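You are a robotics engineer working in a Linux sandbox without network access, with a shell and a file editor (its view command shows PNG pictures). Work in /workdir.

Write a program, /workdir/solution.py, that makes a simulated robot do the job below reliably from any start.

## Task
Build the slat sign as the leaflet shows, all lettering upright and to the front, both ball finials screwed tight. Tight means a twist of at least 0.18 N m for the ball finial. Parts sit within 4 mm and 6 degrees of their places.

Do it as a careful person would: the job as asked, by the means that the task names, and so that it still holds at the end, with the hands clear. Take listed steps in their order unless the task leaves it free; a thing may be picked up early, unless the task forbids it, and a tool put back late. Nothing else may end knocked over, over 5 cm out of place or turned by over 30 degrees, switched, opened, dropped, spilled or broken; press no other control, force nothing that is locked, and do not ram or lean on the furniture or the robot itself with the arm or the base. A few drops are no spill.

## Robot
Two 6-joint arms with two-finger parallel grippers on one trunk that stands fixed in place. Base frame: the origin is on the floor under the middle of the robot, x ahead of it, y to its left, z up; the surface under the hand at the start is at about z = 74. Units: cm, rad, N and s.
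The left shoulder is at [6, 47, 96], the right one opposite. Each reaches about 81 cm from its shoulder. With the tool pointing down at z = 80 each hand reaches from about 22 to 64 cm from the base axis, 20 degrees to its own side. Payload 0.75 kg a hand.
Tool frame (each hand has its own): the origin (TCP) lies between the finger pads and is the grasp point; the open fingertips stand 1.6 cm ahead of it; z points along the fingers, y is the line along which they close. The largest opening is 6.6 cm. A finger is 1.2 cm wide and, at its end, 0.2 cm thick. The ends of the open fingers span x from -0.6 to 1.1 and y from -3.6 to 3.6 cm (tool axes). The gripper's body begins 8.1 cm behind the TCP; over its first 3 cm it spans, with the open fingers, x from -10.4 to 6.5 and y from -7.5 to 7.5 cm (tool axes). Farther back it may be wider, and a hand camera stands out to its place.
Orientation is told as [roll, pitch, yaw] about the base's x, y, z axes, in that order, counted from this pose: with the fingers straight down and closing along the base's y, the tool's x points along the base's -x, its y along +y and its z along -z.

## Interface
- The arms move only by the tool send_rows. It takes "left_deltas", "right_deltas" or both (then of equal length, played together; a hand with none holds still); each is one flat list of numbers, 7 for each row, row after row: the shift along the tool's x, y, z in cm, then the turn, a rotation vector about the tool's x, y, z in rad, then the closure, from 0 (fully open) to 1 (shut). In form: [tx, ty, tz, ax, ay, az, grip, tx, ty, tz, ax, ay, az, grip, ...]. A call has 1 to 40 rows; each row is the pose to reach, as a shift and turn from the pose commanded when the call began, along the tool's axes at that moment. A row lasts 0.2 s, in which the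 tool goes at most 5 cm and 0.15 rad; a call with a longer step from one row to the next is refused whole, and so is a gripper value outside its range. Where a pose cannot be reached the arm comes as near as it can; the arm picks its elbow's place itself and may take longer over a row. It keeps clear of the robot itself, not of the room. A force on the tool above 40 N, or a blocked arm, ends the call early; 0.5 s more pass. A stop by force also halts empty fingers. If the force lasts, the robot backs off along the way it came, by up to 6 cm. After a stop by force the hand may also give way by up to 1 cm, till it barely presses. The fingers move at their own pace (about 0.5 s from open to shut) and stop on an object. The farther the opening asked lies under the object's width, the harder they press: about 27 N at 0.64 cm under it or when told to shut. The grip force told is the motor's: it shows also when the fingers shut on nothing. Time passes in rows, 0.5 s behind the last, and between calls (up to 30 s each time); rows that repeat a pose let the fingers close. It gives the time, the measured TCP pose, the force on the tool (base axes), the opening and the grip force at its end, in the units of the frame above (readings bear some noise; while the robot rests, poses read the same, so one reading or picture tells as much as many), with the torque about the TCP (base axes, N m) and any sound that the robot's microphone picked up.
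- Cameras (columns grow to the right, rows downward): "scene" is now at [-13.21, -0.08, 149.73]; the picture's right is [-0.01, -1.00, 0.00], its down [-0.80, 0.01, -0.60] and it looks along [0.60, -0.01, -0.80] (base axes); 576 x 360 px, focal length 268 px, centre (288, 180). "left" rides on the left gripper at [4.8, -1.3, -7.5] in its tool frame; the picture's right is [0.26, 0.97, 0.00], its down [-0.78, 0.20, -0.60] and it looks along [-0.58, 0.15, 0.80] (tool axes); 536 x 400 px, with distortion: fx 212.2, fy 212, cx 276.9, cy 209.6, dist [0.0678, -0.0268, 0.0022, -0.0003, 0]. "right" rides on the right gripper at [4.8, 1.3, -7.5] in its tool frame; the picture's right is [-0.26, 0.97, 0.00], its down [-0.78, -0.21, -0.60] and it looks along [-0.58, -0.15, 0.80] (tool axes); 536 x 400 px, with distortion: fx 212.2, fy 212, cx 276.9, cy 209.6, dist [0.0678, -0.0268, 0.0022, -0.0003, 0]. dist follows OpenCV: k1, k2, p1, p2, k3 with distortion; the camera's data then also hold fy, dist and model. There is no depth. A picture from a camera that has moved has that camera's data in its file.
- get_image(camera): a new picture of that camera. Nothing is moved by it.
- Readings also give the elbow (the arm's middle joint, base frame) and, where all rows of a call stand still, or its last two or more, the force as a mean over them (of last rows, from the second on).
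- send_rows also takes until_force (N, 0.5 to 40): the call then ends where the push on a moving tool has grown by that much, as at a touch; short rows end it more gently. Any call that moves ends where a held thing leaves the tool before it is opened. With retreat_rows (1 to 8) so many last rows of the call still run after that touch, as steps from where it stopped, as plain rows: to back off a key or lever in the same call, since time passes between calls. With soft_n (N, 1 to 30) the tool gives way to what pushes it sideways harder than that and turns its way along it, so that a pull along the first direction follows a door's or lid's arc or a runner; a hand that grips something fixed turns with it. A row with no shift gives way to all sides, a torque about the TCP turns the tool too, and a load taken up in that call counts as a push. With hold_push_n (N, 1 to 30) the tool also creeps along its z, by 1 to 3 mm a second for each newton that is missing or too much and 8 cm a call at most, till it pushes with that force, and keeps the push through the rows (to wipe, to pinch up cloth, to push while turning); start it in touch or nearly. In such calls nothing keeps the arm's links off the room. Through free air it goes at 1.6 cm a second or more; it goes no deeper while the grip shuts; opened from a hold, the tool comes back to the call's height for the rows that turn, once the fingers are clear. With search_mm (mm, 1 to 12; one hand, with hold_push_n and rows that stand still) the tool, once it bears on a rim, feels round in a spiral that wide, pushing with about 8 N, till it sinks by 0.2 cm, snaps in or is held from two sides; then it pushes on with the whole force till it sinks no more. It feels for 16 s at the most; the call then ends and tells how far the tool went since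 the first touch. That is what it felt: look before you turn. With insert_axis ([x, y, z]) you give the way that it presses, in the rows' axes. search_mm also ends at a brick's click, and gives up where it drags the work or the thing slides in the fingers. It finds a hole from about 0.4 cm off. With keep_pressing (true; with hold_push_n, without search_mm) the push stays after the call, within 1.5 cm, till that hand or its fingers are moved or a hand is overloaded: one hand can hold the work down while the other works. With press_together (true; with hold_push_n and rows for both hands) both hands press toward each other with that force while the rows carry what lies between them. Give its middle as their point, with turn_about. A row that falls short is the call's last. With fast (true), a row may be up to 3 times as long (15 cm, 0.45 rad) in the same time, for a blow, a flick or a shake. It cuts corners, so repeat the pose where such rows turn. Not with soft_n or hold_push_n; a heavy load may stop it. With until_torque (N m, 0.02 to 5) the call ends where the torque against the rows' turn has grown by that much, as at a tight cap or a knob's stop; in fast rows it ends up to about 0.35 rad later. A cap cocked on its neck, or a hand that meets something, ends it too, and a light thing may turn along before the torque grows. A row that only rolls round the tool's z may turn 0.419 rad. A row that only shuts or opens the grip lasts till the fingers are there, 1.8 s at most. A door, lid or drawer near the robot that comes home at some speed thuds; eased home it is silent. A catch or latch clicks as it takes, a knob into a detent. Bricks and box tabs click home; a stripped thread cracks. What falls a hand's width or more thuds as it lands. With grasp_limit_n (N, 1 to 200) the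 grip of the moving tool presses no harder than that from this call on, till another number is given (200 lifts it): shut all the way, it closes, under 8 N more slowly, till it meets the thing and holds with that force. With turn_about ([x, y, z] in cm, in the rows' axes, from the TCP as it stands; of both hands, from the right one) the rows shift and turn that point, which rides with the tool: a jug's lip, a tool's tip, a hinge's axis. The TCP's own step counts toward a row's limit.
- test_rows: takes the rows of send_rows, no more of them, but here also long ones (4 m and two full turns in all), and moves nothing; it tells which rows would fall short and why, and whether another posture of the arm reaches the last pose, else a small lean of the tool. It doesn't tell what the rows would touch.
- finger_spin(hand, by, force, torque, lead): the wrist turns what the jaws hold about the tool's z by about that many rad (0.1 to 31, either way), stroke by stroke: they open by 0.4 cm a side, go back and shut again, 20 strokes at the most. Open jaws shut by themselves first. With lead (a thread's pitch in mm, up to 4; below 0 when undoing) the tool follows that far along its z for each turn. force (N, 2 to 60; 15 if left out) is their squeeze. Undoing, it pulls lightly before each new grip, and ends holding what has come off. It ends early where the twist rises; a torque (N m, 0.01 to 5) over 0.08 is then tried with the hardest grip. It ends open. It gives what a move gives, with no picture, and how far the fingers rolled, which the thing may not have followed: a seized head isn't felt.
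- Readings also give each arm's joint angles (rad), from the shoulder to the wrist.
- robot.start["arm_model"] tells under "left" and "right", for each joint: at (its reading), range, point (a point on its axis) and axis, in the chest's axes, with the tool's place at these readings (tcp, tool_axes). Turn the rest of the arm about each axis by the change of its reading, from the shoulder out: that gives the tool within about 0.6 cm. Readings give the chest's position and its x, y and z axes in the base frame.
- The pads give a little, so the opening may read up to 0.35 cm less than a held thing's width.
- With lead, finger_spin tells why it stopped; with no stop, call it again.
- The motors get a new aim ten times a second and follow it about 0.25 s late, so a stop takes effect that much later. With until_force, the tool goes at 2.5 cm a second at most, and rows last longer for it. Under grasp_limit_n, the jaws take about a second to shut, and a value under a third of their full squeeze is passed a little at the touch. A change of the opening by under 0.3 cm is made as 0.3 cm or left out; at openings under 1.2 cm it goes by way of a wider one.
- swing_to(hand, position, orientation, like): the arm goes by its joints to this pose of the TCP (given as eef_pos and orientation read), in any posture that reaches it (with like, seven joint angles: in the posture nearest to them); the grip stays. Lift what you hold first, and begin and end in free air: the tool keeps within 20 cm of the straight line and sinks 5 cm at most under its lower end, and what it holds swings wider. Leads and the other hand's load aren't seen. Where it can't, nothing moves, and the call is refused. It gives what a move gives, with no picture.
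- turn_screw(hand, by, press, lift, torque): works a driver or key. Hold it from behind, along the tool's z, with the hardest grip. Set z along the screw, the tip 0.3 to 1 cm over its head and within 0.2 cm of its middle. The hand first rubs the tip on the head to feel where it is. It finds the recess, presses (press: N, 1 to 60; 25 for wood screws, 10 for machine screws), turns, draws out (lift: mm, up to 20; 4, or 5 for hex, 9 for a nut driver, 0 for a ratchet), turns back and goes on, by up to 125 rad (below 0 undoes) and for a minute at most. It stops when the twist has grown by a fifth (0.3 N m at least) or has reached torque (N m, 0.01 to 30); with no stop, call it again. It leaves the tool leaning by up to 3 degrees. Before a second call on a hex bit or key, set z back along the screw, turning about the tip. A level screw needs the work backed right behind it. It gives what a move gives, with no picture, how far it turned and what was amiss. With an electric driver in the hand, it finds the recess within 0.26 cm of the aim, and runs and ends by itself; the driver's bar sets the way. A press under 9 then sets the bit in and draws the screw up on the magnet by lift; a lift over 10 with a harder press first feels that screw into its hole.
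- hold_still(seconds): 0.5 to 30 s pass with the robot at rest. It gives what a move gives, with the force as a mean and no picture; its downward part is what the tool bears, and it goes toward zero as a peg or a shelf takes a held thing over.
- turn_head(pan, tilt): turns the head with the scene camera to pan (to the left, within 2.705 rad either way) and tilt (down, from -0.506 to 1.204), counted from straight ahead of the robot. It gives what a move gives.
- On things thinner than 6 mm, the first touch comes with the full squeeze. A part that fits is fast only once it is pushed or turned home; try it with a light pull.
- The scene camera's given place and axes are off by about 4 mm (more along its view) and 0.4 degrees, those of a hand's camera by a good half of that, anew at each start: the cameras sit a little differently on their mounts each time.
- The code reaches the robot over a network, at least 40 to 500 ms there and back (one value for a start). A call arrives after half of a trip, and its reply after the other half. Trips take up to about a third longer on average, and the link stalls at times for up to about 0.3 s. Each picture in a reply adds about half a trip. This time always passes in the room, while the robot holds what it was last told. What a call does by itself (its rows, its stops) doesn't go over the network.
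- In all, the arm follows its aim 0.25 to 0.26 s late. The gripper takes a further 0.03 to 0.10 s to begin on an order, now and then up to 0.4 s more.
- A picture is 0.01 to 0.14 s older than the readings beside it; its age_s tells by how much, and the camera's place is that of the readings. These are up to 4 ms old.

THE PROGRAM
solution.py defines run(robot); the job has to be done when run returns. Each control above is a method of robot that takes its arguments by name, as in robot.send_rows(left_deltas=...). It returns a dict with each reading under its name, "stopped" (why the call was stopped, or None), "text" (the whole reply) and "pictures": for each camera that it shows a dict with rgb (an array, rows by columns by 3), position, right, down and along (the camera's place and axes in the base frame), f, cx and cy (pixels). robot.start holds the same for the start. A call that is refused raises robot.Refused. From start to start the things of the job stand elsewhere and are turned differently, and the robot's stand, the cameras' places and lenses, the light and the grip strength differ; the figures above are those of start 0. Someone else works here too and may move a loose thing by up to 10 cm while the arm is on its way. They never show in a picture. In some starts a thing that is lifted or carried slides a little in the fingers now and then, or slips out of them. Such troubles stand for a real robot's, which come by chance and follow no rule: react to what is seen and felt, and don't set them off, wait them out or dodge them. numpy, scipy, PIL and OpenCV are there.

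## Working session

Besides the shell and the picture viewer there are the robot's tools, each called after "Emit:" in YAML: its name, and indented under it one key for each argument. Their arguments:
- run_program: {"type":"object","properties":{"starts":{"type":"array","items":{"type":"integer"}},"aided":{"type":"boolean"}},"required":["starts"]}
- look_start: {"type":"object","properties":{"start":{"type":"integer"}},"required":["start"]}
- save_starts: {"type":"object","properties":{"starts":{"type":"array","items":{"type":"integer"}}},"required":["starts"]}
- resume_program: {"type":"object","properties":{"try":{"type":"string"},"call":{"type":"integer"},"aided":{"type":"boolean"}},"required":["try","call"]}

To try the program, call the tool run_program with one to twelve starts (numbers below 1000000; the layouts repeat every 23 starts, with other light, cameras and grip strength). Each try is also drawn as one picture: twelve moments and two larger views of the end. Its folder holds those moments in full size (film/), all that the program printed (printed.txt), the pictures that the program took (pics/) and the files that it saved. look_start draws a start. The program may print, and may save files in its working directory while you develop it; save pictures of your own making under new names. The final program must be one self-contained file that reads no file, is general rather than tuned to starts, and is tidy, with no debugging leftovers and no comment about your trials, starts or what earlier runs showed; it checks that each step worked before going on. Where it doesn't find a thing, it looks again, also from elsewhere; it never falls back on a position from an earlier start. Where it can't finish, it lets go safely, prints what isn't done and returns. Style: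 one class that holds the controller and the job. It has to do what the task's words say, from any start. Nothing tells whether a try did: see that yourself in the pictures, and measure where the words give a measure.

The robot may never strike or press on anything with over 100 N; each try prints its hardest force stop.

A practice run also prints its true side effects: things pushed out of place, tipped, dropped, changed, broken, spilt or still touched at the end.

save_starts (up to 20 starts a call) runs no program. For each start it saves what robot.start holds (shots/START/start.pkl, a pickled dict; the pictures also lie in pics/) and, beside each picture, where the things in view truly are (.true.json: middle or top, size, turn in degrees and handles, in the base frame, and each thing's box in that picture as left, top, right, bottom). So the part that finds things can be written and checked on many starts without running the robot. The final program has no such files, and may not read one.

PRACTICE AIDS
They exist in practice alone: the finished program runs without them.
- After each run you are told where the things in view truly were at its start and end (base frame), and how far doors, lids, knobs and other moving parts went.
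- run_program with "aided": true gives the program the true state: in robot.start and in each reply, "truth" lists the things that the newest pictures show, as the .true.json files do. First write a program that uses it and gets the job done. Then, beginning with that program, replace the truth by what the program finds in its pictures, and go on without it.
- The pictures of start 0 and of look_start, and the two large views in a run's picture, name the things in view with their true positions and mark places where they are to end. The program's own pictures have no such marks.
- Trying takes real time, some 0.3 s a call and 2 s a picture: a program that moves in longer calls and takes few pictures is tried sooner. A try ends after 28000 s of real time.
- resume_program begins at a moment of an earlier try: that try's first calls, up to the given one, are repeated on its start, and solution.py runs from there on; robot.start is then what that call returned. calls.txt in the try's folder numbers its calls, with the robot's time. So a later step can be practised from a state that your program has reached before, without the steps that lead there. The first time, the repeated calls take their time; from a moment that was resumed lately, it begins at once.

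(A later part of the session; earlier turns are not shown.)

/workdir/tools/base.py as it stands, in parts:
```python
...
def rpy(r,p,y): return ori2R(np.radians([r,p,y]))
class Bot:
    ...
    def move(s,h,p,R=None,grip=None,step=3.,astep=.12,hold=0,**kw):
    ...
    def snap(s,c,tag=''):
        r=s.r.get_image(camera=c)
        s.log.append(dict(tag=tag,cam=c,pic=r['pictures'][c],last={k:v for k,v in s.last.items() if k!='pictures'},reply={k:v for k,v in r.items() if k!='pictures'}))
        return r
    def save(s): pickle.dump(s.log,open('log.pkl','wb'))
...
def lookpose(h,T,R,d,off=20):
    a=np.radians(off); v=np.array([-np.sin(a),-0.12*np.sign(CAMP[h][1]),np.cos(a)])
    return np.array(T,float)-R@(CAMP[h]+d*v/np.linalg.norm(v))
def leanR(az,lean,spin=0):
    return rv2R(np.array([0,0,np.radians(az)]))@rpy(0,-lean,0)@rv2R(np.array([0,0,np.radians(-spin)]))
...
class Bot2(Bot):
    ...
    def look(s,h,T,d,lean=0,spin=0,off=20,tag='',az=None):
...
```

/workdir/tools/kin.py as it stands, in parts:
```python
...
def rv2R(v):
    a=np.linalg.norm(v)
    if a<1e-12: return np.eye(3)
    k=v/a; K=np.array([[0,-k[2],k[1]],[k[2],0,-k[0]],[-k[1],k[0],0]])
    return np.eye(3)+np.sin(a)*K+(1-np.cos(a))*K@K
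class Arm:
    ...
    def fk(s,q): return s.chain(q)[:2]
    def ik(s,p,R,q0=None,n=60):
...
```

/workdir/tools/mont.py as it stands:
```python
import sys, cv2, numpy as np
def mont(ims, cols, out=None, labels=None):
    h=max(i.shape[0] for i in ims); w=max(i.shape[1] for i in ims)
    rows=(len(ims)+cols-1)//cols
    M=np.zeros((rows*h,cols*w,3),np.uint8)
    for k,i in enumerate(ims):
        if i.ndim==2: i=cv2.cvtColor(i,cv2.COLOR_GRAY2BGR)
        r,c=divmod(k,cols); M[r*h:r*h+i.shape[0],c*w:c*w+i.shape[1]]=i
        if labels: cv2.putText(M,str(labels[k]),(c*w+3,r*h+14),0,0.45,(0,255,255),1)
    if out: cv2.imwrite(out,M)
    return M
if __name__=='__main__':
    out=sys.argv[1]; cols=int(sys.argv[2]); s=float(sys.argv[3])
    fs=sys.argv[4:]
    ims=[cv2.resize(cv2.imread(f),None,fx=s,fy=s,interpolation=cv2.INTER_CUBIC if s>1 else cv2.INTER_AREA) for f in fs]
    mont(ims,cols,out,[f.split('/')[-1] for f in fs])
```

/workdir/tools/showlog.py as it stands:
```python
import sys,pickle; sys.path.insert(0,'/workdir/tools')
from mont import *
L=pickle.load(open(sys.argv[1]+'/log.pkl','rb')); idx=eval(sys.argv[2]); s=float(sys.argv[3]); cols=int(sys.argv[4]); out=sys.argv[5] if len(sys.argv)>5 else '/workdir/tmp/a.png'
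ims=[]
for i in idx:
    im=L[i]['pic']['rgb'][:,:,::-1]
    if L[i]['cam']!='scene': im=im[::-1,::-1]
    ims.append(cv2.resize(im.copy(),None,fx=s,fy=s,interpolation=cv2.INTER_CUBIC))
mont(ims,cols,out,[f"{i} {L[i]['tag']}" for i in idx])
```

View /workdir/tmp/a.png

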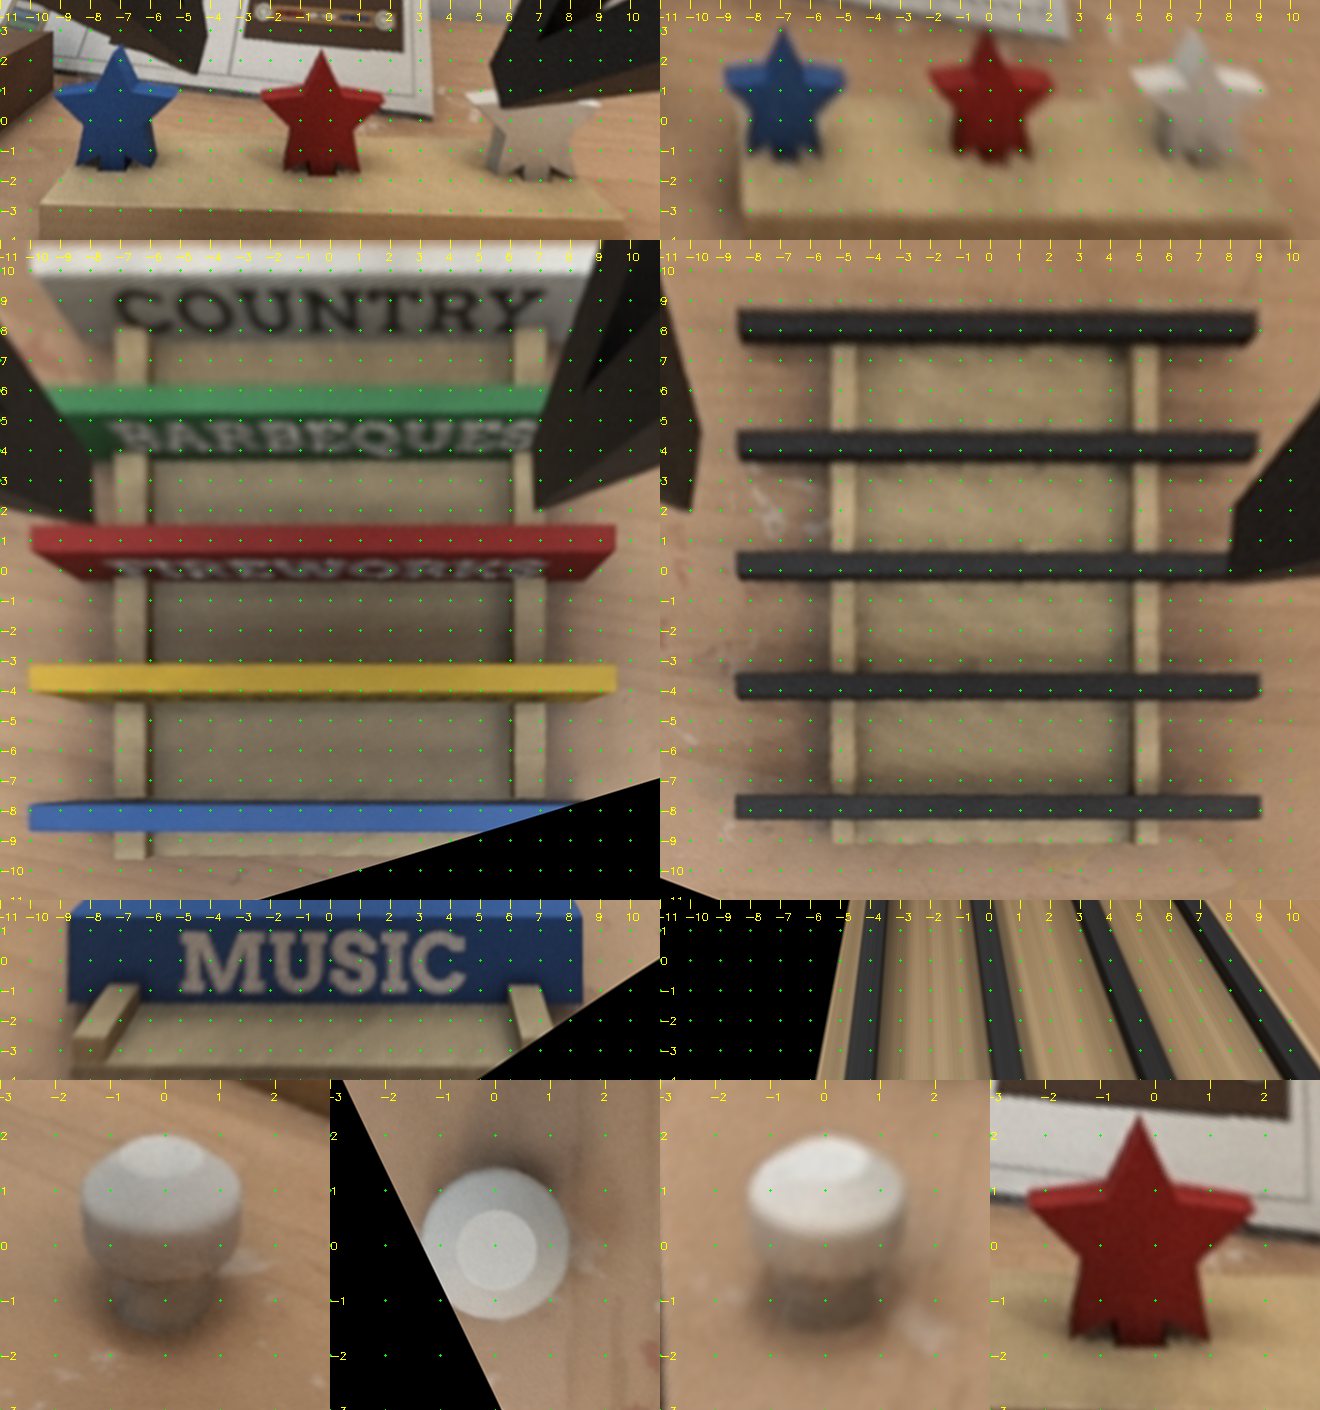

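```bash
cd /workdir
cat > tmp/e3.py <<'E'
def run(robot):
    b=Bot2(robot)
    b.move('left',[25,40,105],rpy(0,0,0)); b.move('right',[25,-40,105],rpy(0,0,0))
    r=b.snap('scene')
    # finger silhouettes against the wall
    for h,s in(('left',1),('right',-1)):
        b.move(h,[50,s*30,115],leanR(0,60))
        for g in(0,.3,.6,.88,1.0):
            b.move(h,b.cmd[h][0],grip=g,hold=3); b.snap(h,f'g{g} {b.last[h+"_grip_width"]}')
        b.move(h,[30,s*30,105],leanR(0,0),grip=0)
    # each looks at the other
    b.move('left',[32,10,95],leanR(0,0),grip=.6)
    for az,lean in((90,60),(60,60),(120,60)):
        b.look('right',[32,10,100],24,lean,0,20,'other',az=az)
    b.move('left',[32,10,95],leanR(-90,0),grip=.6)
    b.look('right',[32,10,100],26,60,0,20,'other',az=90)
    b.move('right',[25,-40,105],rpy(0,0,0))
    # step response
    data=[]
    R=leanR(-90,0)@rv2R(np.array([0,np.radians(-15),0]))
    p0=np.array([30,3,100.])
    b.move('left',p0,R,grip=0)
    def rec(p,R=R):
        b.move('left',p,R); data.append((p,R,{k:v for k,v in b.last.items() if k not in('pictures','text','truth')}))
    for ax in range(3):
        for d in [0,.1,.2,.3,.4,.6,.8,1.2,1.1,1.0,.9,.8,.6,.4,.2,0,-.2,-.4,-.6,-.4,-.2,0]:
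            rec(p0+np.eye(3)[ax]*d)
    for k in range(4): rec(p0)
    for k in range(3):
        b.last=robot.hold_still(seconds=4); data.append((p0,R,{k:v for k,v in b.last.items() if k not in('pictures','text','truth')}))
    pickle.dump(data,open('steps.pkl','wb'))
    b.save()
E
cat tools/kin.py tools/base.py tmp/e3.py > solution.py
```

```text
(no output)
```

Emit:
run_program:
  starts: [0]
  aided: true

```text
start 0: the program ran to its end; ended at 122 s after 112 calls; force stops 0; side effects: none; picture: runs/006_start0/film.png
truly, at the start (base frame, cm): sign foot middle [63.0, -7.2, 75.8], turned -77.0 degrees; grooved post middle [66.1, 19.7, 86.5], turned -79.0 degrees; grooved post middle [67.6, 11.8, 86.5], turned 101.0 degrees; spacer strip middle [37.9, -31.7, 75.6], turned -87.0 degrees; green slat middle [46.9, 15.3, 75.9], turned -80.0 degrees; spacer strip middle [41.8, -31.5, 75.6], turned -87.0 degrees; blue slat middle [35.1, 13.3, 75.9], turned -80.0 degrees; spacer strip middle [45.7, -31.2, 75.6], turned -87.0 degrees; white slat middle [50.8, 16.0, 75.9], turned -80.0 degrees; spacer strip middle [49.6, -31.0, 75.6], turned -87.0 degrees; yellow slat middle [39.0, 14.0, 75.9], turned -80.0 degrees; spacer strip middle [53.5, -30.8, 75.6], turned -87.0 degrees; red slat middle [42.9, 14.7, 75.9], turned -80.0 degrees; cross rail middle [50.2, -6.5, 74.7], turned -99.0 degrees; red star middle [64.0, -33.4, 77.3], turned -77.0 degrees; white star middle [65.6, -40.2, 77.3], turned -77.0 degrees
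truly, at the end (base frame, cm): sign foot middle [63.0, -7.2, 75.8], turned -77.0 degrees; grooved post middle [66.1, 19.7, 86.5], turned -79.0 degrees; grooved post middle [67.6, 11.8, 86.5], turned 101.0 degrees; spacer strip middle [37.9, -31.7, 75.6], turned -87.0 degrees; green slat middle [46.9, 15.3, 75.9], turned -80.0 degrees; spacer strip middle [41.8, -31.5, 75.6], turned -87.0 degrees; blue slat middle [35.1, 13.3, 75.9], turned -80.0 degrees; spacer strip middle [45.7, -31.2, 75.6], turned -87.0 degrees; white slat middle [50.8, 16.0, 75.9], turned -80.0 degrees; spacer strip middle [49.6, -31.0, 75.6], turned -87.0 degrees; yellow slat middle [39.0, 14.0, 75.9], turned -80.0 degrees; spacer strip middle [53.5, -30.8, 75.6], turned -87.0 degrees; red slat middle [42.9, 14.7, 75.9], turned -80.0 degrees; cross rail middle [50.2, -6.5, 74.7], turned -99.0 degrees; red star middle [64.0, -33.4, 77.3], turned -77.0 degrees; white star middle [65.6, -40.2, 77.3], turned -77.0 degrees
 rot err [ 0.33 -0.11  0.02] None []
left cmd [ 30.    2.8 100. ] meas [ 30.13   2.74 100.09] rot err [ 0.22 -0.17  0.03] None []
left cmd [ 30.   3. 100.] meas [30.06  2.85 99.75] rot err [0.5 0.  0.1] None []
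left cmd [ 30.   3. 100.] meas [30.05  2.88 99.7 ] rot err [0.56 0.   0.1 ] None []
left cmd [ 30.    3.  100.1] meas [30.02  2.91 99.7 ] rot err [0.68 0.11 0.07] None []
left cmd [ 30.    3.  100.2] meas [29.98  2.99 99.7 ] rot err [0.79 0.17 0.06] None []
left cmd [ 30.    3.  100.3] meas [29.96  3.02 99.7 ] rot err [0.91 0.17 0.06] None []
left cmd [ 30.    3.  100.4] meas [29.93  3.06 99.7 ] rot err [1.08 0.28 0.03] None []
left cmd [ 30.    3.  100.6] meas [29.91  3.14 99.76] rot err [1.31 0.39 0.  ] None []
left cmd [ 30.    3.  100.8] meas [29.9   3.1  99.95] rot err [ 1.19  0.39 -0.11] None []
left cmd [ 30.    3.  101.2] meas [ 29.89   3.11 100.3 ] rot err [ 1.31  0.5  -0.14] None []
left cmd [ 30.    3.  101.1] meas [ 29.89   3.11 100.33] rot err [ 1.31  0.5  -0.14] None []
left cmd [ 30.   3. 101.] meas [ 29.94   3.04 100.34] rot err [ 1.08  0.28 -0.08] None []
left cmd [ 30.    3.  100.9] meas [ 29.98   2.99 100.36] rot err [ 0.91  0.22 -0.07] None []
left cmd [ 30.    3.  100.8] meas [ 30.03   2.91 100.38] rot err [ 0.73  0.11 -0.04] None []
left cmd [ 30.    3.  100.6] meas [ 30.06   2.87 100.31] rot err [ 0.5  -0.   -0.01] None []
left cmd [ 30.    3.  100.4] meas [ 30.09   2.89 100.18] rot err [ 0.39 -0.11  0.02] None []
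left cmd [ 30.    3.  100.2] meas [ 30.06   2.87 100.05] rot err [ 0.39 -0.11  0.13] None []
left cmd [ 30.   3. 100.] meas [30.08  2.86 99.98] rot err [ 0.39 -0.11  0.13] None []
left cmd [30.   3.  99.8] meas [30.06  2.92 99.71] rot err [ 0.39 -0.11  0.25] None []
left cmd [30.   3.  99.6] meas [30.09  2.92 99.54] rot err [ 0.39 -0.11  0.25] None []
left cmd [30.   3.  99.4] meas [30.1   2.89 99.44] rot err [ 0.28 -0.17  0.26] None []
left cmd [30.   3.  99.6] meas [30.04  2.95 99.39] rot err [ 0.39 -0.11  0.25] None []
left cmd [30.   3.  99.8] meas [30.02  3.07 99.37] rot err [0.79 0.11 0.19] None []
left cmd [ 30.   3. 100.] meas [29.93  3.17 99.38] rot err [1.02 0.28 0.15] None []
left cmd [ 30.   3. 100.] meas [29.93  3.17 99.4 ] rot err [1.02 0.28 0.15] None []
left cmd [ 30.   3. 100.] meas [29.94  3.16 99.42] rot err [1.02 0.17 0.06] None []
left cmd [ 30.   3. 100.] meas [29.96  3.15 99.45] rot err [1.02 0.17 0.06] None []
left cmd [ 30.   3. 100.] meas [29.97  3.15 99.47] rot err [0.91 0.17 0.06] None []
```

```bash
cd /workdir; python3 tools/showlog.py runs/006_start0 "[1,3,4,5,6,9,11,12,14]" 1 3 tmp/a.png; python3 - <<'E'
import sys; sys.path.insert(0,'tools')
from kin import *; from base import *
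np.set_printoptions(precision=1,suppress=True,linewidth=200)
st=pickle.load(open('shots/0/start.pkl','rb')); a=Arm(st,'left')
D=pickle.load(open('runs/006_start0/steps.pkl','rb'))
q00=None
for p,R,l in D[:22]+D[44:]:
    q=np.array(l['left_joint angles'])[a.keep]; qc,e=a.ik(p,R,q)
    if q00 is None: q00=qc; print(q00)
    print(p,'cmd',(qc-q00)*1000,'meas',(q-q00)*1000,'err',(qc-q)*1000,l['left_ft_force'])
E
```

```text
[ 1.   0.3  1.3  0.1  1.3 -0.6]
[ 30.   3. 100.] cmd [0. 0. 0. 0. 0. 0.] meas [-1.3  7.8 10.8 -9.1 -2.8 -2.1] err [  1.3  -7.8 -10.8   9.1   2.8   2.1] [-0.6, 1.2, -2.5]
[ 30.1   3.  100. ] cmd [-1.9  1.9 -2.9  0.4  1.3 -1.8] meas [-1.3  7.8  4.8 -9.1 -2.8 -2.1] err [-0.6 -5.9 -7.7  9.5  4.1  0.3] [-1.0, 2.5, -1.9]
[ 30.2   3.  100. ] cmd [-3.7  3.8 -5.8  0.7  2.5 -3.6] meas [-1.3  7.8  3.8 -9.1 -0.8 -2.1] err [-2.4 -4.  -9.6  9.9  3.4 -1.5] [-2.2, 2.1, -2.9]
[ 30.3   3.  100. ] cmd [-5.6  5.7 -8.8  1.1  3.8 -5.3] meas [-1.3  7.8 -0.2 -7.1  1.2 -2.1] err [-4.3 -2.1 -8.5  8.2  2.6 -3.3] [-2.0, 2.8, -2.4]
[ 30.4   3.  100. ] cmd [ -7.4   7.7 -11.7   1.5   5.1  -7.1] meas [-1.3  7.8 -2.2 -7.1  3.2 -2.1] err [-6.1 -0.2 -9.5  8.6  1.9 -5. ] [-4.1, 4.3, -2.6]
[ 30.6   3.  100. ] cmd [-11.1  11.5 -17.7   2.2   7.7 -10.6] meas [-1.3  7.8 -7.2 -7.1  4.2 -2.1] err [ -9.8   3.7 -10.4   9.3   3.5  -8.5] [-2.5, 4.0, -1.6]
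[ 30.8   3.  100. ] cmd [-14.8  15.4 -23.7   2.9  10.3 -14. ] meas [ -6.3   7.8 -12.2  -5.1   6.2  -6.1] err [ -8.5   7.6 -11.4   8.1   4.1  -8. ] [-4.3, 4.7, -1.7]
[ 31.2   3.  100. ] cmd [-22.1  23.4 -35.9   4.4  15.6 -20.9] meas [-15.3  14.8 -24.2  -3.1  11.2 -13.1] err [ -6.8   8.5 -11.7   7.5   4.5  -7.8] [-3.9, 5.9, -2.7]
[ 31.1   3.  100. ] cmd [-20.2  21.4 -32.9   4.   14.3 -19.2] meas [-15.3  14.8 -24.2  -3.1  11.2 -13.1] err [-5.   6.5 -8.6  7.1  3.1 -6.1] [-2.8, 3.6, -1.2]
[ 31.   3. 100.] cmd [-18.4  19.4 -29.8   3.7  12.9 -17.5] meas [-15.3  14.8 -24.2  -3.1  11.2 -13.1] err [-3.1  4.5 -5.5  6.8  1.8 -4.4] [-1.4, 2.9, 0.0]
[ 30.9   3.  100. ] cmd [-16.6  17.4 -26.7   3.3  11.6 -15.7] meas [-15.3  14.8 -24.2  -3.1  11.2 -13.1] err [-1.3  2.5 -2.5  6.4  0.4 -2.7] [-0.7, 1.5, -0.2]
[ 30.8   3.  100. ] cmd [-14.8  15.4 -23.7   2.9  10.3 -14. ] meas [-15.3  14.8 -24.2  -3.1   8.2 -13.1] err [ 0.5  0.6  0.5  6.   2.1 -1. ] [1.2, -0.6, 0.2]
[ 30.6   3.  100. ] cmd [-11.1  11.5 -17.7   2.2   7.7 -10.6] meas [-15.3  14.8 -24.2  -3.1  11.2 -13.1] err [ 4.2 -3.3  6.6  5.3 -3.5  2.5] [2.1, -2.8, 1.5]
[ 30.4   3.  100. ] cmd [ -7.4   7.7 -11.7   1.5   5.1  -7.1] meas [-10.3  14.8 -24.2  -3.1  10.2  -9.1] err [ 2.9 -7.2 12.5  4.6 -5.1  2. ] [3.0, -3.5, 2.7]
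[ 30.2   3.  100. ] cmd [-3.7  3.8 -5.8  0.7  2.5 -3.6] meas [ -5.3  14.8 -17.2  -3.1   8.2  -4.1] err [  1.6 -11.   11.4   3.9  -5.6   0.5] [3.2, -4.3, 1.9]
[ 30.   3. 100.] cmd [ 0.  0. -0. -0.  0.  0.] meas [-3.3 14.8 -7.2 -5.1  3.2 -1.1] err [  3.3 -14.8   7.2   5.1  -3.2   1.1] [3.3, -5.3, 0.8]
[ 29.8   3.  100. ] cmd [ 3.7 -3.8  5.8 -0.8 -2.5  3.6] meas [ 1.7 14.8 -5.2 -5.1  3.2  2.9] err [  2.  -18.6  11.    4.4  -5.7   0.6] [4.6, -7.1, 1.4]
[ 29.6   3.  100. ] cmd [ 7.5 -7.5 11.5 -1.5 -5.   7.2] meas [ 5.7 14.8 -3.2 -7.1  3.2  7.9] err [  1.8 -22.4  14.7   5.6  -8.1  -0.8] [4.7, -6.7, 0.4]
[ 29.4   3.  100. ] cmd [ 11.3 -11.2  17.1  -2.3  -7.4  10.8] meas [ 8.7 11.8  1.8 -7.1 -0.8 11.9] err [  2.5 -23.1  15.3   4.8  -6.6  -1.1] [4.3, -6.1, 1.7]
[ 29.6   3.  100. ] cmd [ 7.5 -7.5 11.5 -1.5 -5.   7.2] meas [ 8.7 11.8  1.8 -7.1 -0.8 11.9] err [ -1.2 -19.4   9.7   5.6  -4.1  -4.8] [2.2, -4.3, -1.4]
[ 29.8   3.  100. ] cmd [ 3.7 -3.8  5.8 -0.8 -2.5  3.6] meas [ 8.7 11.8  1.8 -7.1  1.2 11.9] err [ -5.  -15.6   4.    6.4  -3.7  -8.4] [0.1, -0.7, -0.5]
[ 30.   3. 100.] cmd [ 0.  0. -0. -0.  0.  0.] meas [ 8.7 11.8  1.8 -7.1  3.2  9.9] err [ -8.7 -11.8  -1.8   7.1  -3.2  -9.9] [-1.1, -0.5, -1.0]
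[ 30.   3. 100.] cmd [ 0.  0. -0. -0.  0.  0.] meas [ 1.7 11.8 -9.2 -7.1  6.2  5.9] err [ -1.7 -11.8   9.2   7.1  -6.2  -5.9] [2.0, -4.2, 1.4]
[ 30.    3.  100.1] cmd [ 0.  -0.3 -2.8 -0.1  3.1  0.5] meas [ 1.7 11.8 -9.2 -7.1  8.2  5.9] err [ -1.7 -12.2   6.4   7.   -5.   -5.5] [2.1, -3.3, 0.3]
[ 30.    3.  100.2] cmd [ 0.  -0.7 -5.7 -0.3  6.3  1. ] meas [ 1.7 11.8 -9.2 -7.1 11.2  5.9] err [ -1.7 -12.5   3.6   6.8  -4.9  -5. ] [0.4, -0.8, -1.2]
[ 30.    3.  100.3] cmd [ 0.  -1.  -8.5 -0.4  9.4  1.4] meas [ 1.7 11.8 -9.2 -7.1 13.2  5.9] err [ -1.7 -12.8   0.7   6.7  -3.7  -4.5] [2.6, -2.3, -1.1]
[ 30.    3.  100.4] cmd [  0.   -1.3 -11.4  -0.6  12.6   1.9] meas [ 1.7 11.8 -9.2 -7.1 17.2  5.9] err [ -1.7 -13.2  -2.1   6.5  -4.6  -4. ] [0.1, 0.0, -2.7]
[ 30.    3.  100.6] cmd [  0.   -1.9 -17.2  -0.9  18.9   2.8] meas [  1.7  11.8 -12.2  -7.1  22.2   5.9] err [ -1.7 -13.7  -4.9   6.3  -3.3  -3.1] [-0.2, 1.2, -3.1]
[ 30.    3.  100.8] cmd [  0.   -2.4 -23.   -1.1  25.2   3.8] meas [  1.7   9.8 -17.2  -7.1  29.2   5.9] err [ -1.7 -12.3  -5.8   6.   -4.   -2.1] [-0.6, 2.2, -3.0]
[ 30.    3.  101.2] cmd [  0.   -3.4 -34.9  -1.7  37.9   5.7] meas [  1.7   9.8 -29.2  -7.1  41.2   5.9] err [ -1.7 -13.2  -5.7   5.5  -3.2  -0.3] [-0.8, 1.0, -2.8]
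[ 30.    3.  101.1] cmd [  0.   -3.2 -31.9  -1.5  34.8   5.2] meas [  1.7   9.8 -29.2  -7.1  41.2   5.9] err [ -1.7 -13.   -2.7   5.6  -6.4  -0.7] [0.0, -0.3, -2.1]
[ 30.   3. 101.] cmd [  0.   -2.9 -29.   -1.4  31.6   4.7] meas [  1.7   9.8 -29.2  -7.1  38.2   5.9] err [ -1.7 -12.8   0.3   5.7  -6.6  -1.2] [2.6, -2.2, -1.0]
[ 30.    3.  100.9] cmd [  0.   -2.7 -26.   -1.3  28.4   4.3] meas [  1.7   9.8 -29.2  -7.1  36.2   5.9] err [ -1.7 -12.5   3.3   5.8  -7.8  -1.7] [1.3, -0.4, -0.2]
[ 30.    3.  100.8] cmd [  0.   -2.4 -23.   -1.1  25.2   3.8] meas [  1.7   9.8 -29.2  -7.1  31.2   5.9] err [ -1.7 -12.3   6.2   6.   -6.   -2.1] [1.7, -4.1, 1.4]
[ 30.    3.  100.6] cmd [  0.   -1.9 -17.2  -0.9  18.9   2.8] meas [  1.7   9.8 -26.2  -7.1  22.2   5.9] err [ -1.7 -11.7   9.1   6.3  -3.3  -3.1] [2.7, -3.8, 0.8]
[ 30.    3.  100.4] cmd [  0.   -1.3 -11.4  -0.6  12.6   1.9] meas [  1.7   9.8 -21.2  -7.1  17.2   5.9] err [ -1.7 -11.2   9.9   6.5  -4.6  -4. ] [2.6, -4.6, 1.1]
[ 30.    3.  100.2] cmd [ 0.  -0.7 -5.7 -0.3  6.3  1. ] meas [  1.7   9.8 -17.2  -7.1  13.2   5.9] err [ -1.7 -10.5  11.6   6.8  -6.9  -5. ] [2.6, -4.9, 1.4]
[ 30.   3. 100.] cmd [ 0.  0. -0. -0.  0.  0.] meas [  1.7   9.8 -14.2  -7.1   8.2   5.9] err [-1.7 -9.8 14.2  7.1 -8.2 -5.9] [1.9, -3.4, 1.3]
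[30.   3.  99.8] cmd [ 0.   0.7  5.6  0.3 -6.2 -0.9] meas [ 1.7  9.8 -5.2 -7.1  1.2  5.9] err [-1.7 -9.1 10.8  7.4 -7.4 -6.9] [3.0, -3.9, 2.8]
[30.   3.  99.6] cmd [  0.    1.5  11.1   0.6 -12.5  -1.9] meas [ 1.7  7.8 -0.2 -7.1 -5.8  5.9] err [-1.7 -6.4 11.4  7.7 -6.6 -7.8] [2.1, -3.8, 1.2]
[30.   3.  99.4] cmd [  0.    2.3  16.6   0.9 -18.7  -2.9] meas [ 1.7  7.8  3.8 -7.1 -9.8  5.9] err [-1.7 -5.6 12.8  8.  -8.9 -8.8] [1.5, -4.6, 1.5]
[30.   3.  99.6] cmd [  0.    1.5  11.1   0.6 -12.5  -1.9] meas [ 1.7  7.8  4.8 -7.1 -9.8  4.9] err [-1.7 -6.4  6.4  7.7 -2.6 -6.8] [2.2, -2.3, 0.4]
[30.   3.  99.8] cmd [ 0.   0.7  5.6  0.3 -6.2 -0.9] meas [ 1.7  7.8  6.8 -7.1 -3.8  4.9] err [-1.7 -7.1 -1.2  7.4 -2.4 -5.9] [-0.7, 1.2, -1.2]
[ 30.   3. 100.] cmd [ 0.  0. -0. -0.  0.  0.] meas [ 1.7  7.8  4.8 -7.1  3.2  4.9] err [-1.7 -7.8 -4.8  7.1 -3.2 -4.9] [-1.2, 2.5, -2.0]
[ 30.   3. 100.] cmd [ 0.  0. -0. -0.  0.  0.] meas [ 1.7  7.8  4.8 -7.1  3.2  4.9] err [-1.7 -7.8 -4.8  7.1 -3.2 -4.9] [-2.3, 1.8, -2.1]
[ 30.   3. 100.] cmd [ 0.  0. -0. -0.  0.  0.] meas [ 1.7  7.8  3.8 -7.1  3.2  4.9] err [-1.7 -7.8 -3.8  7.1 -3.2 -4.9] [-1.0, 2.3, -1.8]
[ 30.   3. 100.] cmd [ 0.  0. -0. -0.  0.  0.] meas [ 1.7  7.8  3.8 -7.1  3.2  4.9] err [-1.7 -7.8 -3.8  7.1 -3.2 -4.9] [-1.4, 1.5, -1.8]
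[ 30.   3. 100.] cmd [ 0.  0. -0. -0.  0.  0.] meas [ 1.7  7.8  3.8 -7.1  4.2  4.9] err [-1.7 -7.8 -3.8  7.1 -4.2 -4.9] [-1.5, 2.7, -1.8]
[ 30.   3. 100.] cmd [ 0.  0. -0. -0.  0.  0.] meas [ 1.7  7.8  1.8 -7.1  4.2  4.9] err [-1.7 -7.8 -1.8  7.1 -4.2 -4.9] [-1.1, 0.6, -2.0]
[ 30.   3. 100.] cmd [ 0.  0. -0. -0.  0.  0.] meas [ 1.7  7.8 -0.2 -7.1  4.2  4.9] err [-1.7 -7.8  0.2  7.1 -4.2 -4.9] [-0.6, 0.4, -1.0]
[ 30.   3. 100.] cmd [ 0.  0. -0. -0.  0.  0.] meas [ 1.7  6.8 -2.2 -7.1  4.2  4.9] err [-1.7 -6.8  2.2  7.1 -4.2 -4.9] [0.4, -0.3, -1.0]
```

View /workdir/tmp/a.png

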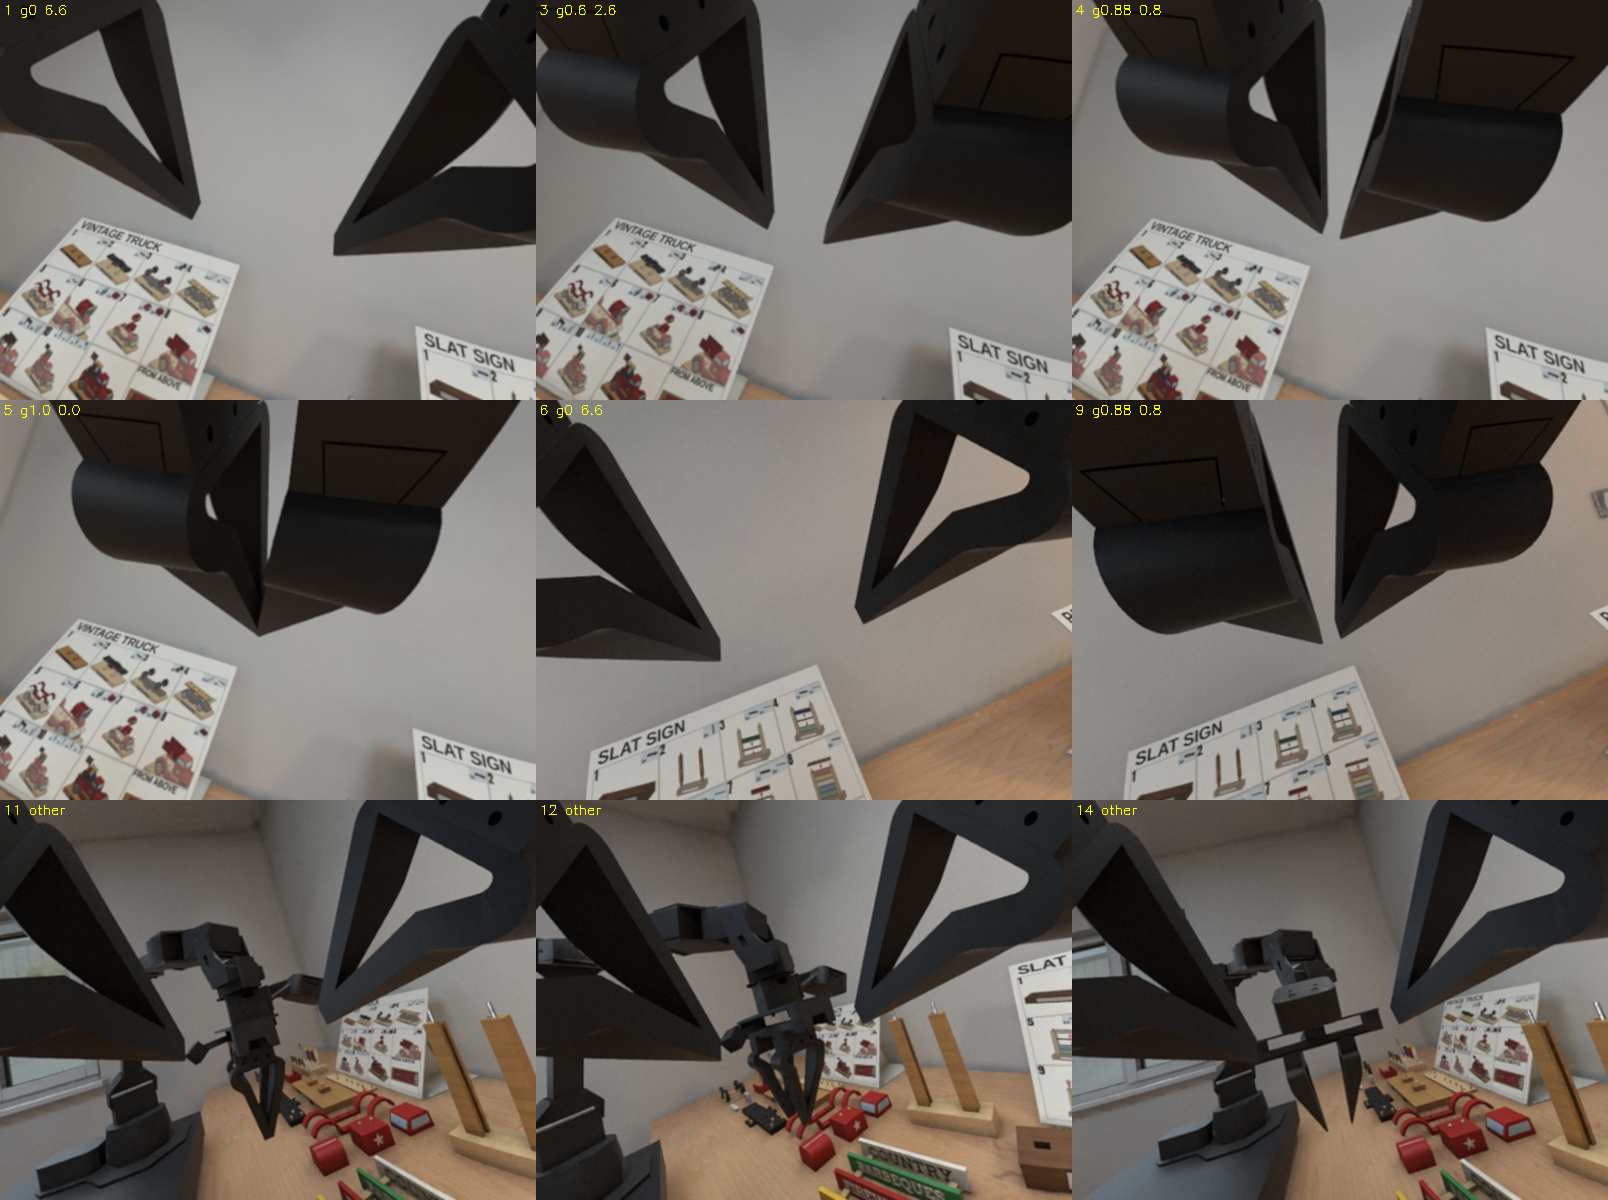

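```bash
cd /workdir; cat > tmp/e4.py <<'E'
def run(robot):
    b=Bot2(robot); rng=np.random.default_rng(1)
    for h,s in(('left',1),('right',-1)):
        b.last=robot.swing_to(hand=h,position=[25,40*s,105],orientation=[0,0,0]); b.cmd[h]=(np.array([25,40.*s,105]),rpy(0,0,0))
    print(b.last['text'])
    robot.turn_head(pan=0,tilt=0.85)
    r=b.snap('scene'); tr=r['truth']
    def get(n): return [t for t in tr if t['name']==n]
    data=[]
    def jmove(h,q):
        a=b.arm[h]; p0,R0_=b.cmd[h]; q0,_=a.ik(p0,R0_,b.q(h))
        n=int(np.clip(np.abs(q-q0).max()/0.05,3,38)); rows=[]
        for k in list(range(1,n+1))+[n]*2:
            p,R=a.fk(q0+(q-q0)*k/n)
            rows+=list(R0_.T@(p-p0))+list(Rot.from_matrix(R0_.T@R).as_rotvec())+[0]
        b.last=robot.send_rows(**{h+'_deltas':[float(x) for x in rows]}); b.cmd[h]=(p,R)
        data.append((h,q0,q,{k:v for k,v in b.last.items() if k not in('pictures','truth')}))
        if b.last['stopped']: print(b.last['text'])
    for h,s,S in(('left',1,get('red slat')[0]['centre']),('right',-1,np.mean([t['centre'] for t in get('spacer strip')],0))):
        a=b.arm[h]; home=b.q(h); qp=home; k=0
        while k<22:
            T=np.array(S)+[rng.uniform(-3,3),rng.uniform(-8,3)*s,0]
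            R=leanR(rng.uniform(-100,30)*s,rng.uniform(0,50),rng.uniform(-120,120)); p=lookpose(h,T,R,rng.uniform(20,36),rng.uniform(8,25))
            q,e=a.ik(p,R,qp)
            if e>.01 or q[2]<.4 or q[4]<.35 or abs(q[3])>1.4 or abs(q[5])>2.6 or np.abs(q-qp).max()>1.7: continue
            ok=True
            for u in np.linspace(0,1,12):
                pp,RR=a.fk(qp+(q-qp)*u); pts=np.array([[0,0,2],[-11,0,-8],[7,0,-8],[0,8,-8],[0,-8,-8]])@RR.T+pp
                ok&=pts[:,2].min()>84 and pts[:,0].max()<59
            if not ok: continue
            jmove(h,q); b.snap(h,str(k)); qp=q; k+=1
        jmove(h,(qp+home)/2-[0,.1,.1,0,0,0]); jmove(h,home)
    pickle.dump(data,open('steps.pkl','wb'))
    b.save()
E
cat tools/kin.py tools/base.py tmp/e4.py > solution.py
```

```text
(no output)
```

Emit:
run_program:
  starts: [0,10,17]
  aided: true

```text
start 0: the program ran to its end; ended at 225 s after 96 calls; force stops 0; side effects: none; picture: runs/007_start0/film.png
truly, at the start (base frame, cm): sign foot middle [63.0, -7.2, 75.8], turned -77.0 degrees; grooved post middle [66.1, 19.7, 86.5], turned -79.0 degrees; grooved post middle [67.6, 11.8, 86.5], turned 101.0 degrees; spacer strip middle [37.9, -31.7, 75.6], turned -87.0 degrees; green slat middle [46.9, 15.3, 75.9], turned -80.0 degrees; spacer strip middle [41.8, -31.5, 75.6], turned -87.0 degrees; blue slat middle [35.1, 13.3, 75.9], turned -80.0 degrees; spacer strip middle [45.7, -31.2, 75.6], turned -87.0 degrees; white slat middle [50.8, 16.0, 75.9], turned -80.0 degrees; spacer strip middle [49.6, -31.0, 75.6], turned -87.0 degrees; yellow slat middle [39.0, 14.0, 75.9], turned -80.0 degrees; spacer strip middle [53.5, -30.8, 75.6], turned -87.0 degrees; red slat middle [42.9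, 14.7, 75.9], turned -80.0 degrees; cross rail middle [50.2, -6.5, 74.7], turned -99.0 degrees; red star middle [64.0, -33.4, 77.3], turned -77.0 degrees; white star middle [65.6, -40.2, 77.3], turned -77.0 degrees
truly, at the end (base frame, cm): sign foot middle [63.0, -7.2, 75.8], turned -77.0 degrees; grooved post middle [66.1, 19.7, 86.5], turned -79.0 degrees; grooved post middle [67.6, 11.8, 86.5], turned 101.0 degrees; spacer strip middle [37.9, -31.7, 75.6], turned -87.0 degrees; green slat middle [46.9, 15.3, 75.9], turned -80.0 degrees; spacer strip middle [41.8, -31.5, 75.6], turned -87.0 degrees; blue slat middle [35.1, 13.3, 75.9], turned -80.0 degrees; spacer strip middle [45.7, -31.2, 75.6], turned -87.0 degrees; white slat middle [50.8, 16.0, 75.9], turned -80.0 degrees; spacer strip middle [49.6, -31.0, 75.6], turned -87.0 degrees; yellow slat middle [39.0, 14.0, 75.9], turned -80.0 degrees; spacer strip middle [53.5, -30.8, 75.6], turned -87.0 degrees; red slat middle [42.9, 14.7, 75.9], turned -80.0 degrees; cross rail middle [50.2, -6.5, 74.7], turned -99.0 degrees; red star middle [64.0, -33.4, 77.3], turned -77.0 degrees; white star middle [65.6, -40.2, 77.3], turned -77.0 degrees
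clock: 3.5
left_eef_pos: [25.07, 39.84, 104.68]
left_orientation: [0.004, 0.007, -0.005]
left_ft_force: [2.3, -2.2, 1.2]
left_torque: [-0.01, -0.03, 0.1]
left_grip_width: 6.6
left_grasp_force: 0.1
left_joint angles: [0.358, -0.511, 0.0, 2.096, 0.0, 1.566, 0.353]
left_elbow: [-2.91, 50.3, 125.11]
right_eef_pos: [24.95, -39.9, 104.69]
right_orientation: [-0.007, 0.014, 0.005]
right_ft_force: [2.5, 1.9, 1.6]
right_torque: [0.03, 0.07, -0.09]
right_grip_width: 6.6
right_grasp_force: 0.1
right_joint angles: [0.36, -0.51, 0.0, 2.094, -0.002, 1.573, 0.354]
right_elbow: [-2.8, -50.31, 125.1]
chest position: [0.01, -0.01, 95.99]
chest axes: [[1.0, 0.0, 0.0], [0.0, 1.0, 0.0], [0.0, 0.0, 1.0]]
head pan, tilt: [-0.01, 0.923]

start 10: the program ran to its end; ended at 221 s after 96 calls; force stops 0; side effects: none; picture: runs/007_start10/film.png
truly, at the start (base frame, cm): sign foot middle [56.6, -5.0, 75.8], turned -94.0 degrees; grooved post middle [68.4, 22.1, 86.5], turned -78.0 degrees; grooved post middle [70.1, 14.3, 86.5], turned 102.0 degrees; spacer strip middle [43.0, -36.5, 75.6], turned -71.0 degrees; green slat middle [51.8, 17.0, 75.9], turned -85.0 degrees; spacer strip middle [46.7, -35.2, 75.6], turned -71.0 degrees; blue slat middle [39.8, 15.9, 75.9], turned -85.0 degrees; spacer strip middle [50.4, -33.9, 75.6], turned -71.0 degrees; white slat middle [55.8, 17.3, 75.9], turned -85.0 degrees; spacer strip middle [54.1, -32.7, 75.6], turned -71.0 degrees; yellow slat middle [43.8, 16.3, 75.9], turned -85.0 degrees; spacer strip middle [57.8, -31.4, 75.6], turned -71.0 degrees; red slat middle [47.8, 16.6, 75.9], turned -85.0 degrees; cross rail middle [29.8, -9.6, 74.7], turned -81.0 degrees; red star middle [64.5, -31.1, 77.3], turned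 -90.0 degrees; white star middle [64.6, -38.1, 77.3], turned -90.0 degrees
truly, at the end (base frame, cm): sign foot middle [56.6, -5.0, 75.8], turned -94.0 degrees; grooved post middle [68.4, 22.1, 86.5], turned -78.0 degrees; grooved post middle [70.1, 14.3, 86.5], turned 102.0 degrees; spacer strip middle [43.0, -36.5, 75.6], turned -71.0 degrees; green slat middle [51.8, 17.0, 75.9], turned -85.0 degrees; spacer strip middle [46.7, -35.2, 75.6], turned -71.0 degrees; blue slat middle [39.8, 15.9, 75.9], turned -85.0 degrees; spacer strip middle [50.4, -33.9, 75.6], turned -71.0 degrees; white slat middle [55.8, 17.3, 75.9], turned -85.0 degrees; spacer strip middle [54.1, -32.7, 75.6], turned -71.0 degrees; yellow slat middle [43.8, 16.3, 75.9], turned -85.0 degrees; spacer strip middle [57.8, -31.4, 75.6], turned -71.0 degrees; red slat middle [47.8, 16.6, 75.9], turned -85.0 degrees; cross rail middle [29.8, -9.6, 74.7], turned -81.0 degrees; red star middle [64.5, -31.1, 77.3], turned -90.0 degrees; white star middle [64.6, -38.1, 77.3], turned -90.0 degrees
clock: 3.3
left_eef_pos: [25.02, 39.95, 104.73]
left_orientation: [0.004, 0.007, -0.001]
left_ft_force: [2.3, -1.4, 1.3]
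left_torque: [0.01, -0.03, 0.06]
left_grip_width: 6.6
left_grasp_force: 0.0
left_joint angles: [0.356, -0.513, 0.0, 2.096, -0.002, 1.567, 0.353]
left_elbow: [-3.0, 50.28, 125.11]
right_eef_pos: [25.03, -39.82, 104.76]
right_orientation: [-0.004, 0.007, 0.004]
right_ft_force: [2.2, 1.5, 2.5]
right_torque: [0.04, 0.0, -0.07]
right_grip_width: 6.6
right_grasp_force: 0.0
right_joint angles: [0.36, -0.511, 0.0, 2.093, 0.0, 1.569, 0.356]
right_elbow: [-2.91, -50.3, 125.12]
chest position: [-0.0, -0.01, 96.01]
chest axes: [[1.0, -0.0001, 0.0], [0.0001, 1.0, 0.0], [0.0, 0.0, 1.0]]
head pan, tilt: [-0.089, 0.927]

start 17: the program ran to its end; ended at 227 s after 96 calls; force stops 0; side effects: none; picture: runs/007_start17/film.png
truly, at the start (base frame, cm): sign foot middle [60.6, -6.6, 75.8], turned -111.0 degrees; grooved post middle [69.6, 22.0, 86.5], turned -102.0 degrees; grooved post middle [67.9, 14.2, 86.5], turned 78.0 degrees; spacer strip middle [37.3, -31.4, 75.6], turned -105.0 degrees; green slat middle [53.0, 17.7, 75.9], turned -89.0 degrees; spacer strip middle [41.1, -32.4, 75.6], turned -105.0 degrees; blue slat middle [41.0, 17.6, 75.9], turned -89.0 degrees; spacer strip middle [44.8, -33.4, 75.6], turned -105.0 degrees; white slat middle [57.0, 17.8, 75.9], turned -89.0 degrees; spacer strip middle [48.6, -34.4, 75.6], turned -105.0 degrees; yellow slat middle [45.0, 17.6, 75.9], turned -89.0 degrees; spacer strip middle [52.4, -35.5, 75.6], turned -105.0 degrees; red slat middle [49.0, 17.7, 75.9], turned -89.0 degrees; cross rail middle [47.1, -4.9, 74.7], turned -95.0 degrees; red star middle [58.6, -29.6, 77.3], turned -90.0 degrees; white star middle [58.6, -36.5, 77.3], turned -90.0 degrees
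truly, at the end (base frame, cm): sign foot middle [60.6, -6.6, 75.8], turned -111.0 degrees; grooved post middle [69.6, 22.0, 86.5], turned -102.0 degrees; grooved post middle [67.9, 14.2, 86.5], turned 78.0 degrees; spacer strip middle [37.3, -31.4, 75.6], turned -105.0 degrees; green slat middle [53.0, 17.7, 75.9], turned -89.0 degrees; spacer strip middle [41.1, -32.4, 75.6], turned -105.0 degrees; blue slat middle [41.0, 17.6, 75.9], turned -89.0 degrees; spacer strip middle [44.8, -33.4, 75.6], turned -105.0 degrees; white slat middle [57.0, 17.8, 75.9], turned -89.0 degrees; spacer strip middle [48.6, -34.4, 75.6], turned -105.0 degrees; yellow slat middle [45.0, 17.6, 75.9], turned -89.0 degrees; spacer strip middle [52.4, -35.5, 75.6], turned -105.0 degrees; red slat middle [49.0, 17.7, 75.9], turned -89.0 degrees; cross rail middle [47.1, -4.9, 74.7], turned -95.0 degrees; red star middle [58.6, -29.6, 77.3], turned -90.0 degrees; white star middle [58.6, -36.5, 77.3], turned -90.0 degrees
clock: 3.3
left_eef_pos: [25.04, 39.95, 104.71]
left_orientation: [0.004, 0.009, -0.003]
left_ft_force: [1.8, -1.3, 2.4]
left_torque: [0.02, -0.05, 0.05]
left_grip_width: 6.6
left_grasp_force: 0.0
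left_joint angles: [0.354, -0.511, 0.0, 2.094, 0.0, 1.569, 0.351]
left_elbow: [-2.92, 50.3, 125.09]
right_eef_pos: [25.09, -39.82, 104.72]
right_orientation: [-0.005, 0.012, 0.005]
right_ft_force: [3.6, 3.1, 1.6]
right_torque: [0.0, -0.03, -0.07]
right_grip_width: 6.6
right_grasp_force: 0.1
right_joint angles: [0.361, -0.506, 0.0, 2.091, 0.0, 1.571, 0.356]
right_elbow: [-2.71, -50.3, 125.08]
chest position: [-0.01, -0.01, 96.01]
chest axes: [[1.0, -0.0001, 0.0], [0.0001, 1.0, 0.0], [0.0, 0.0, 1.0]]
head pan, tilt: [-0.117, 0.656]
```

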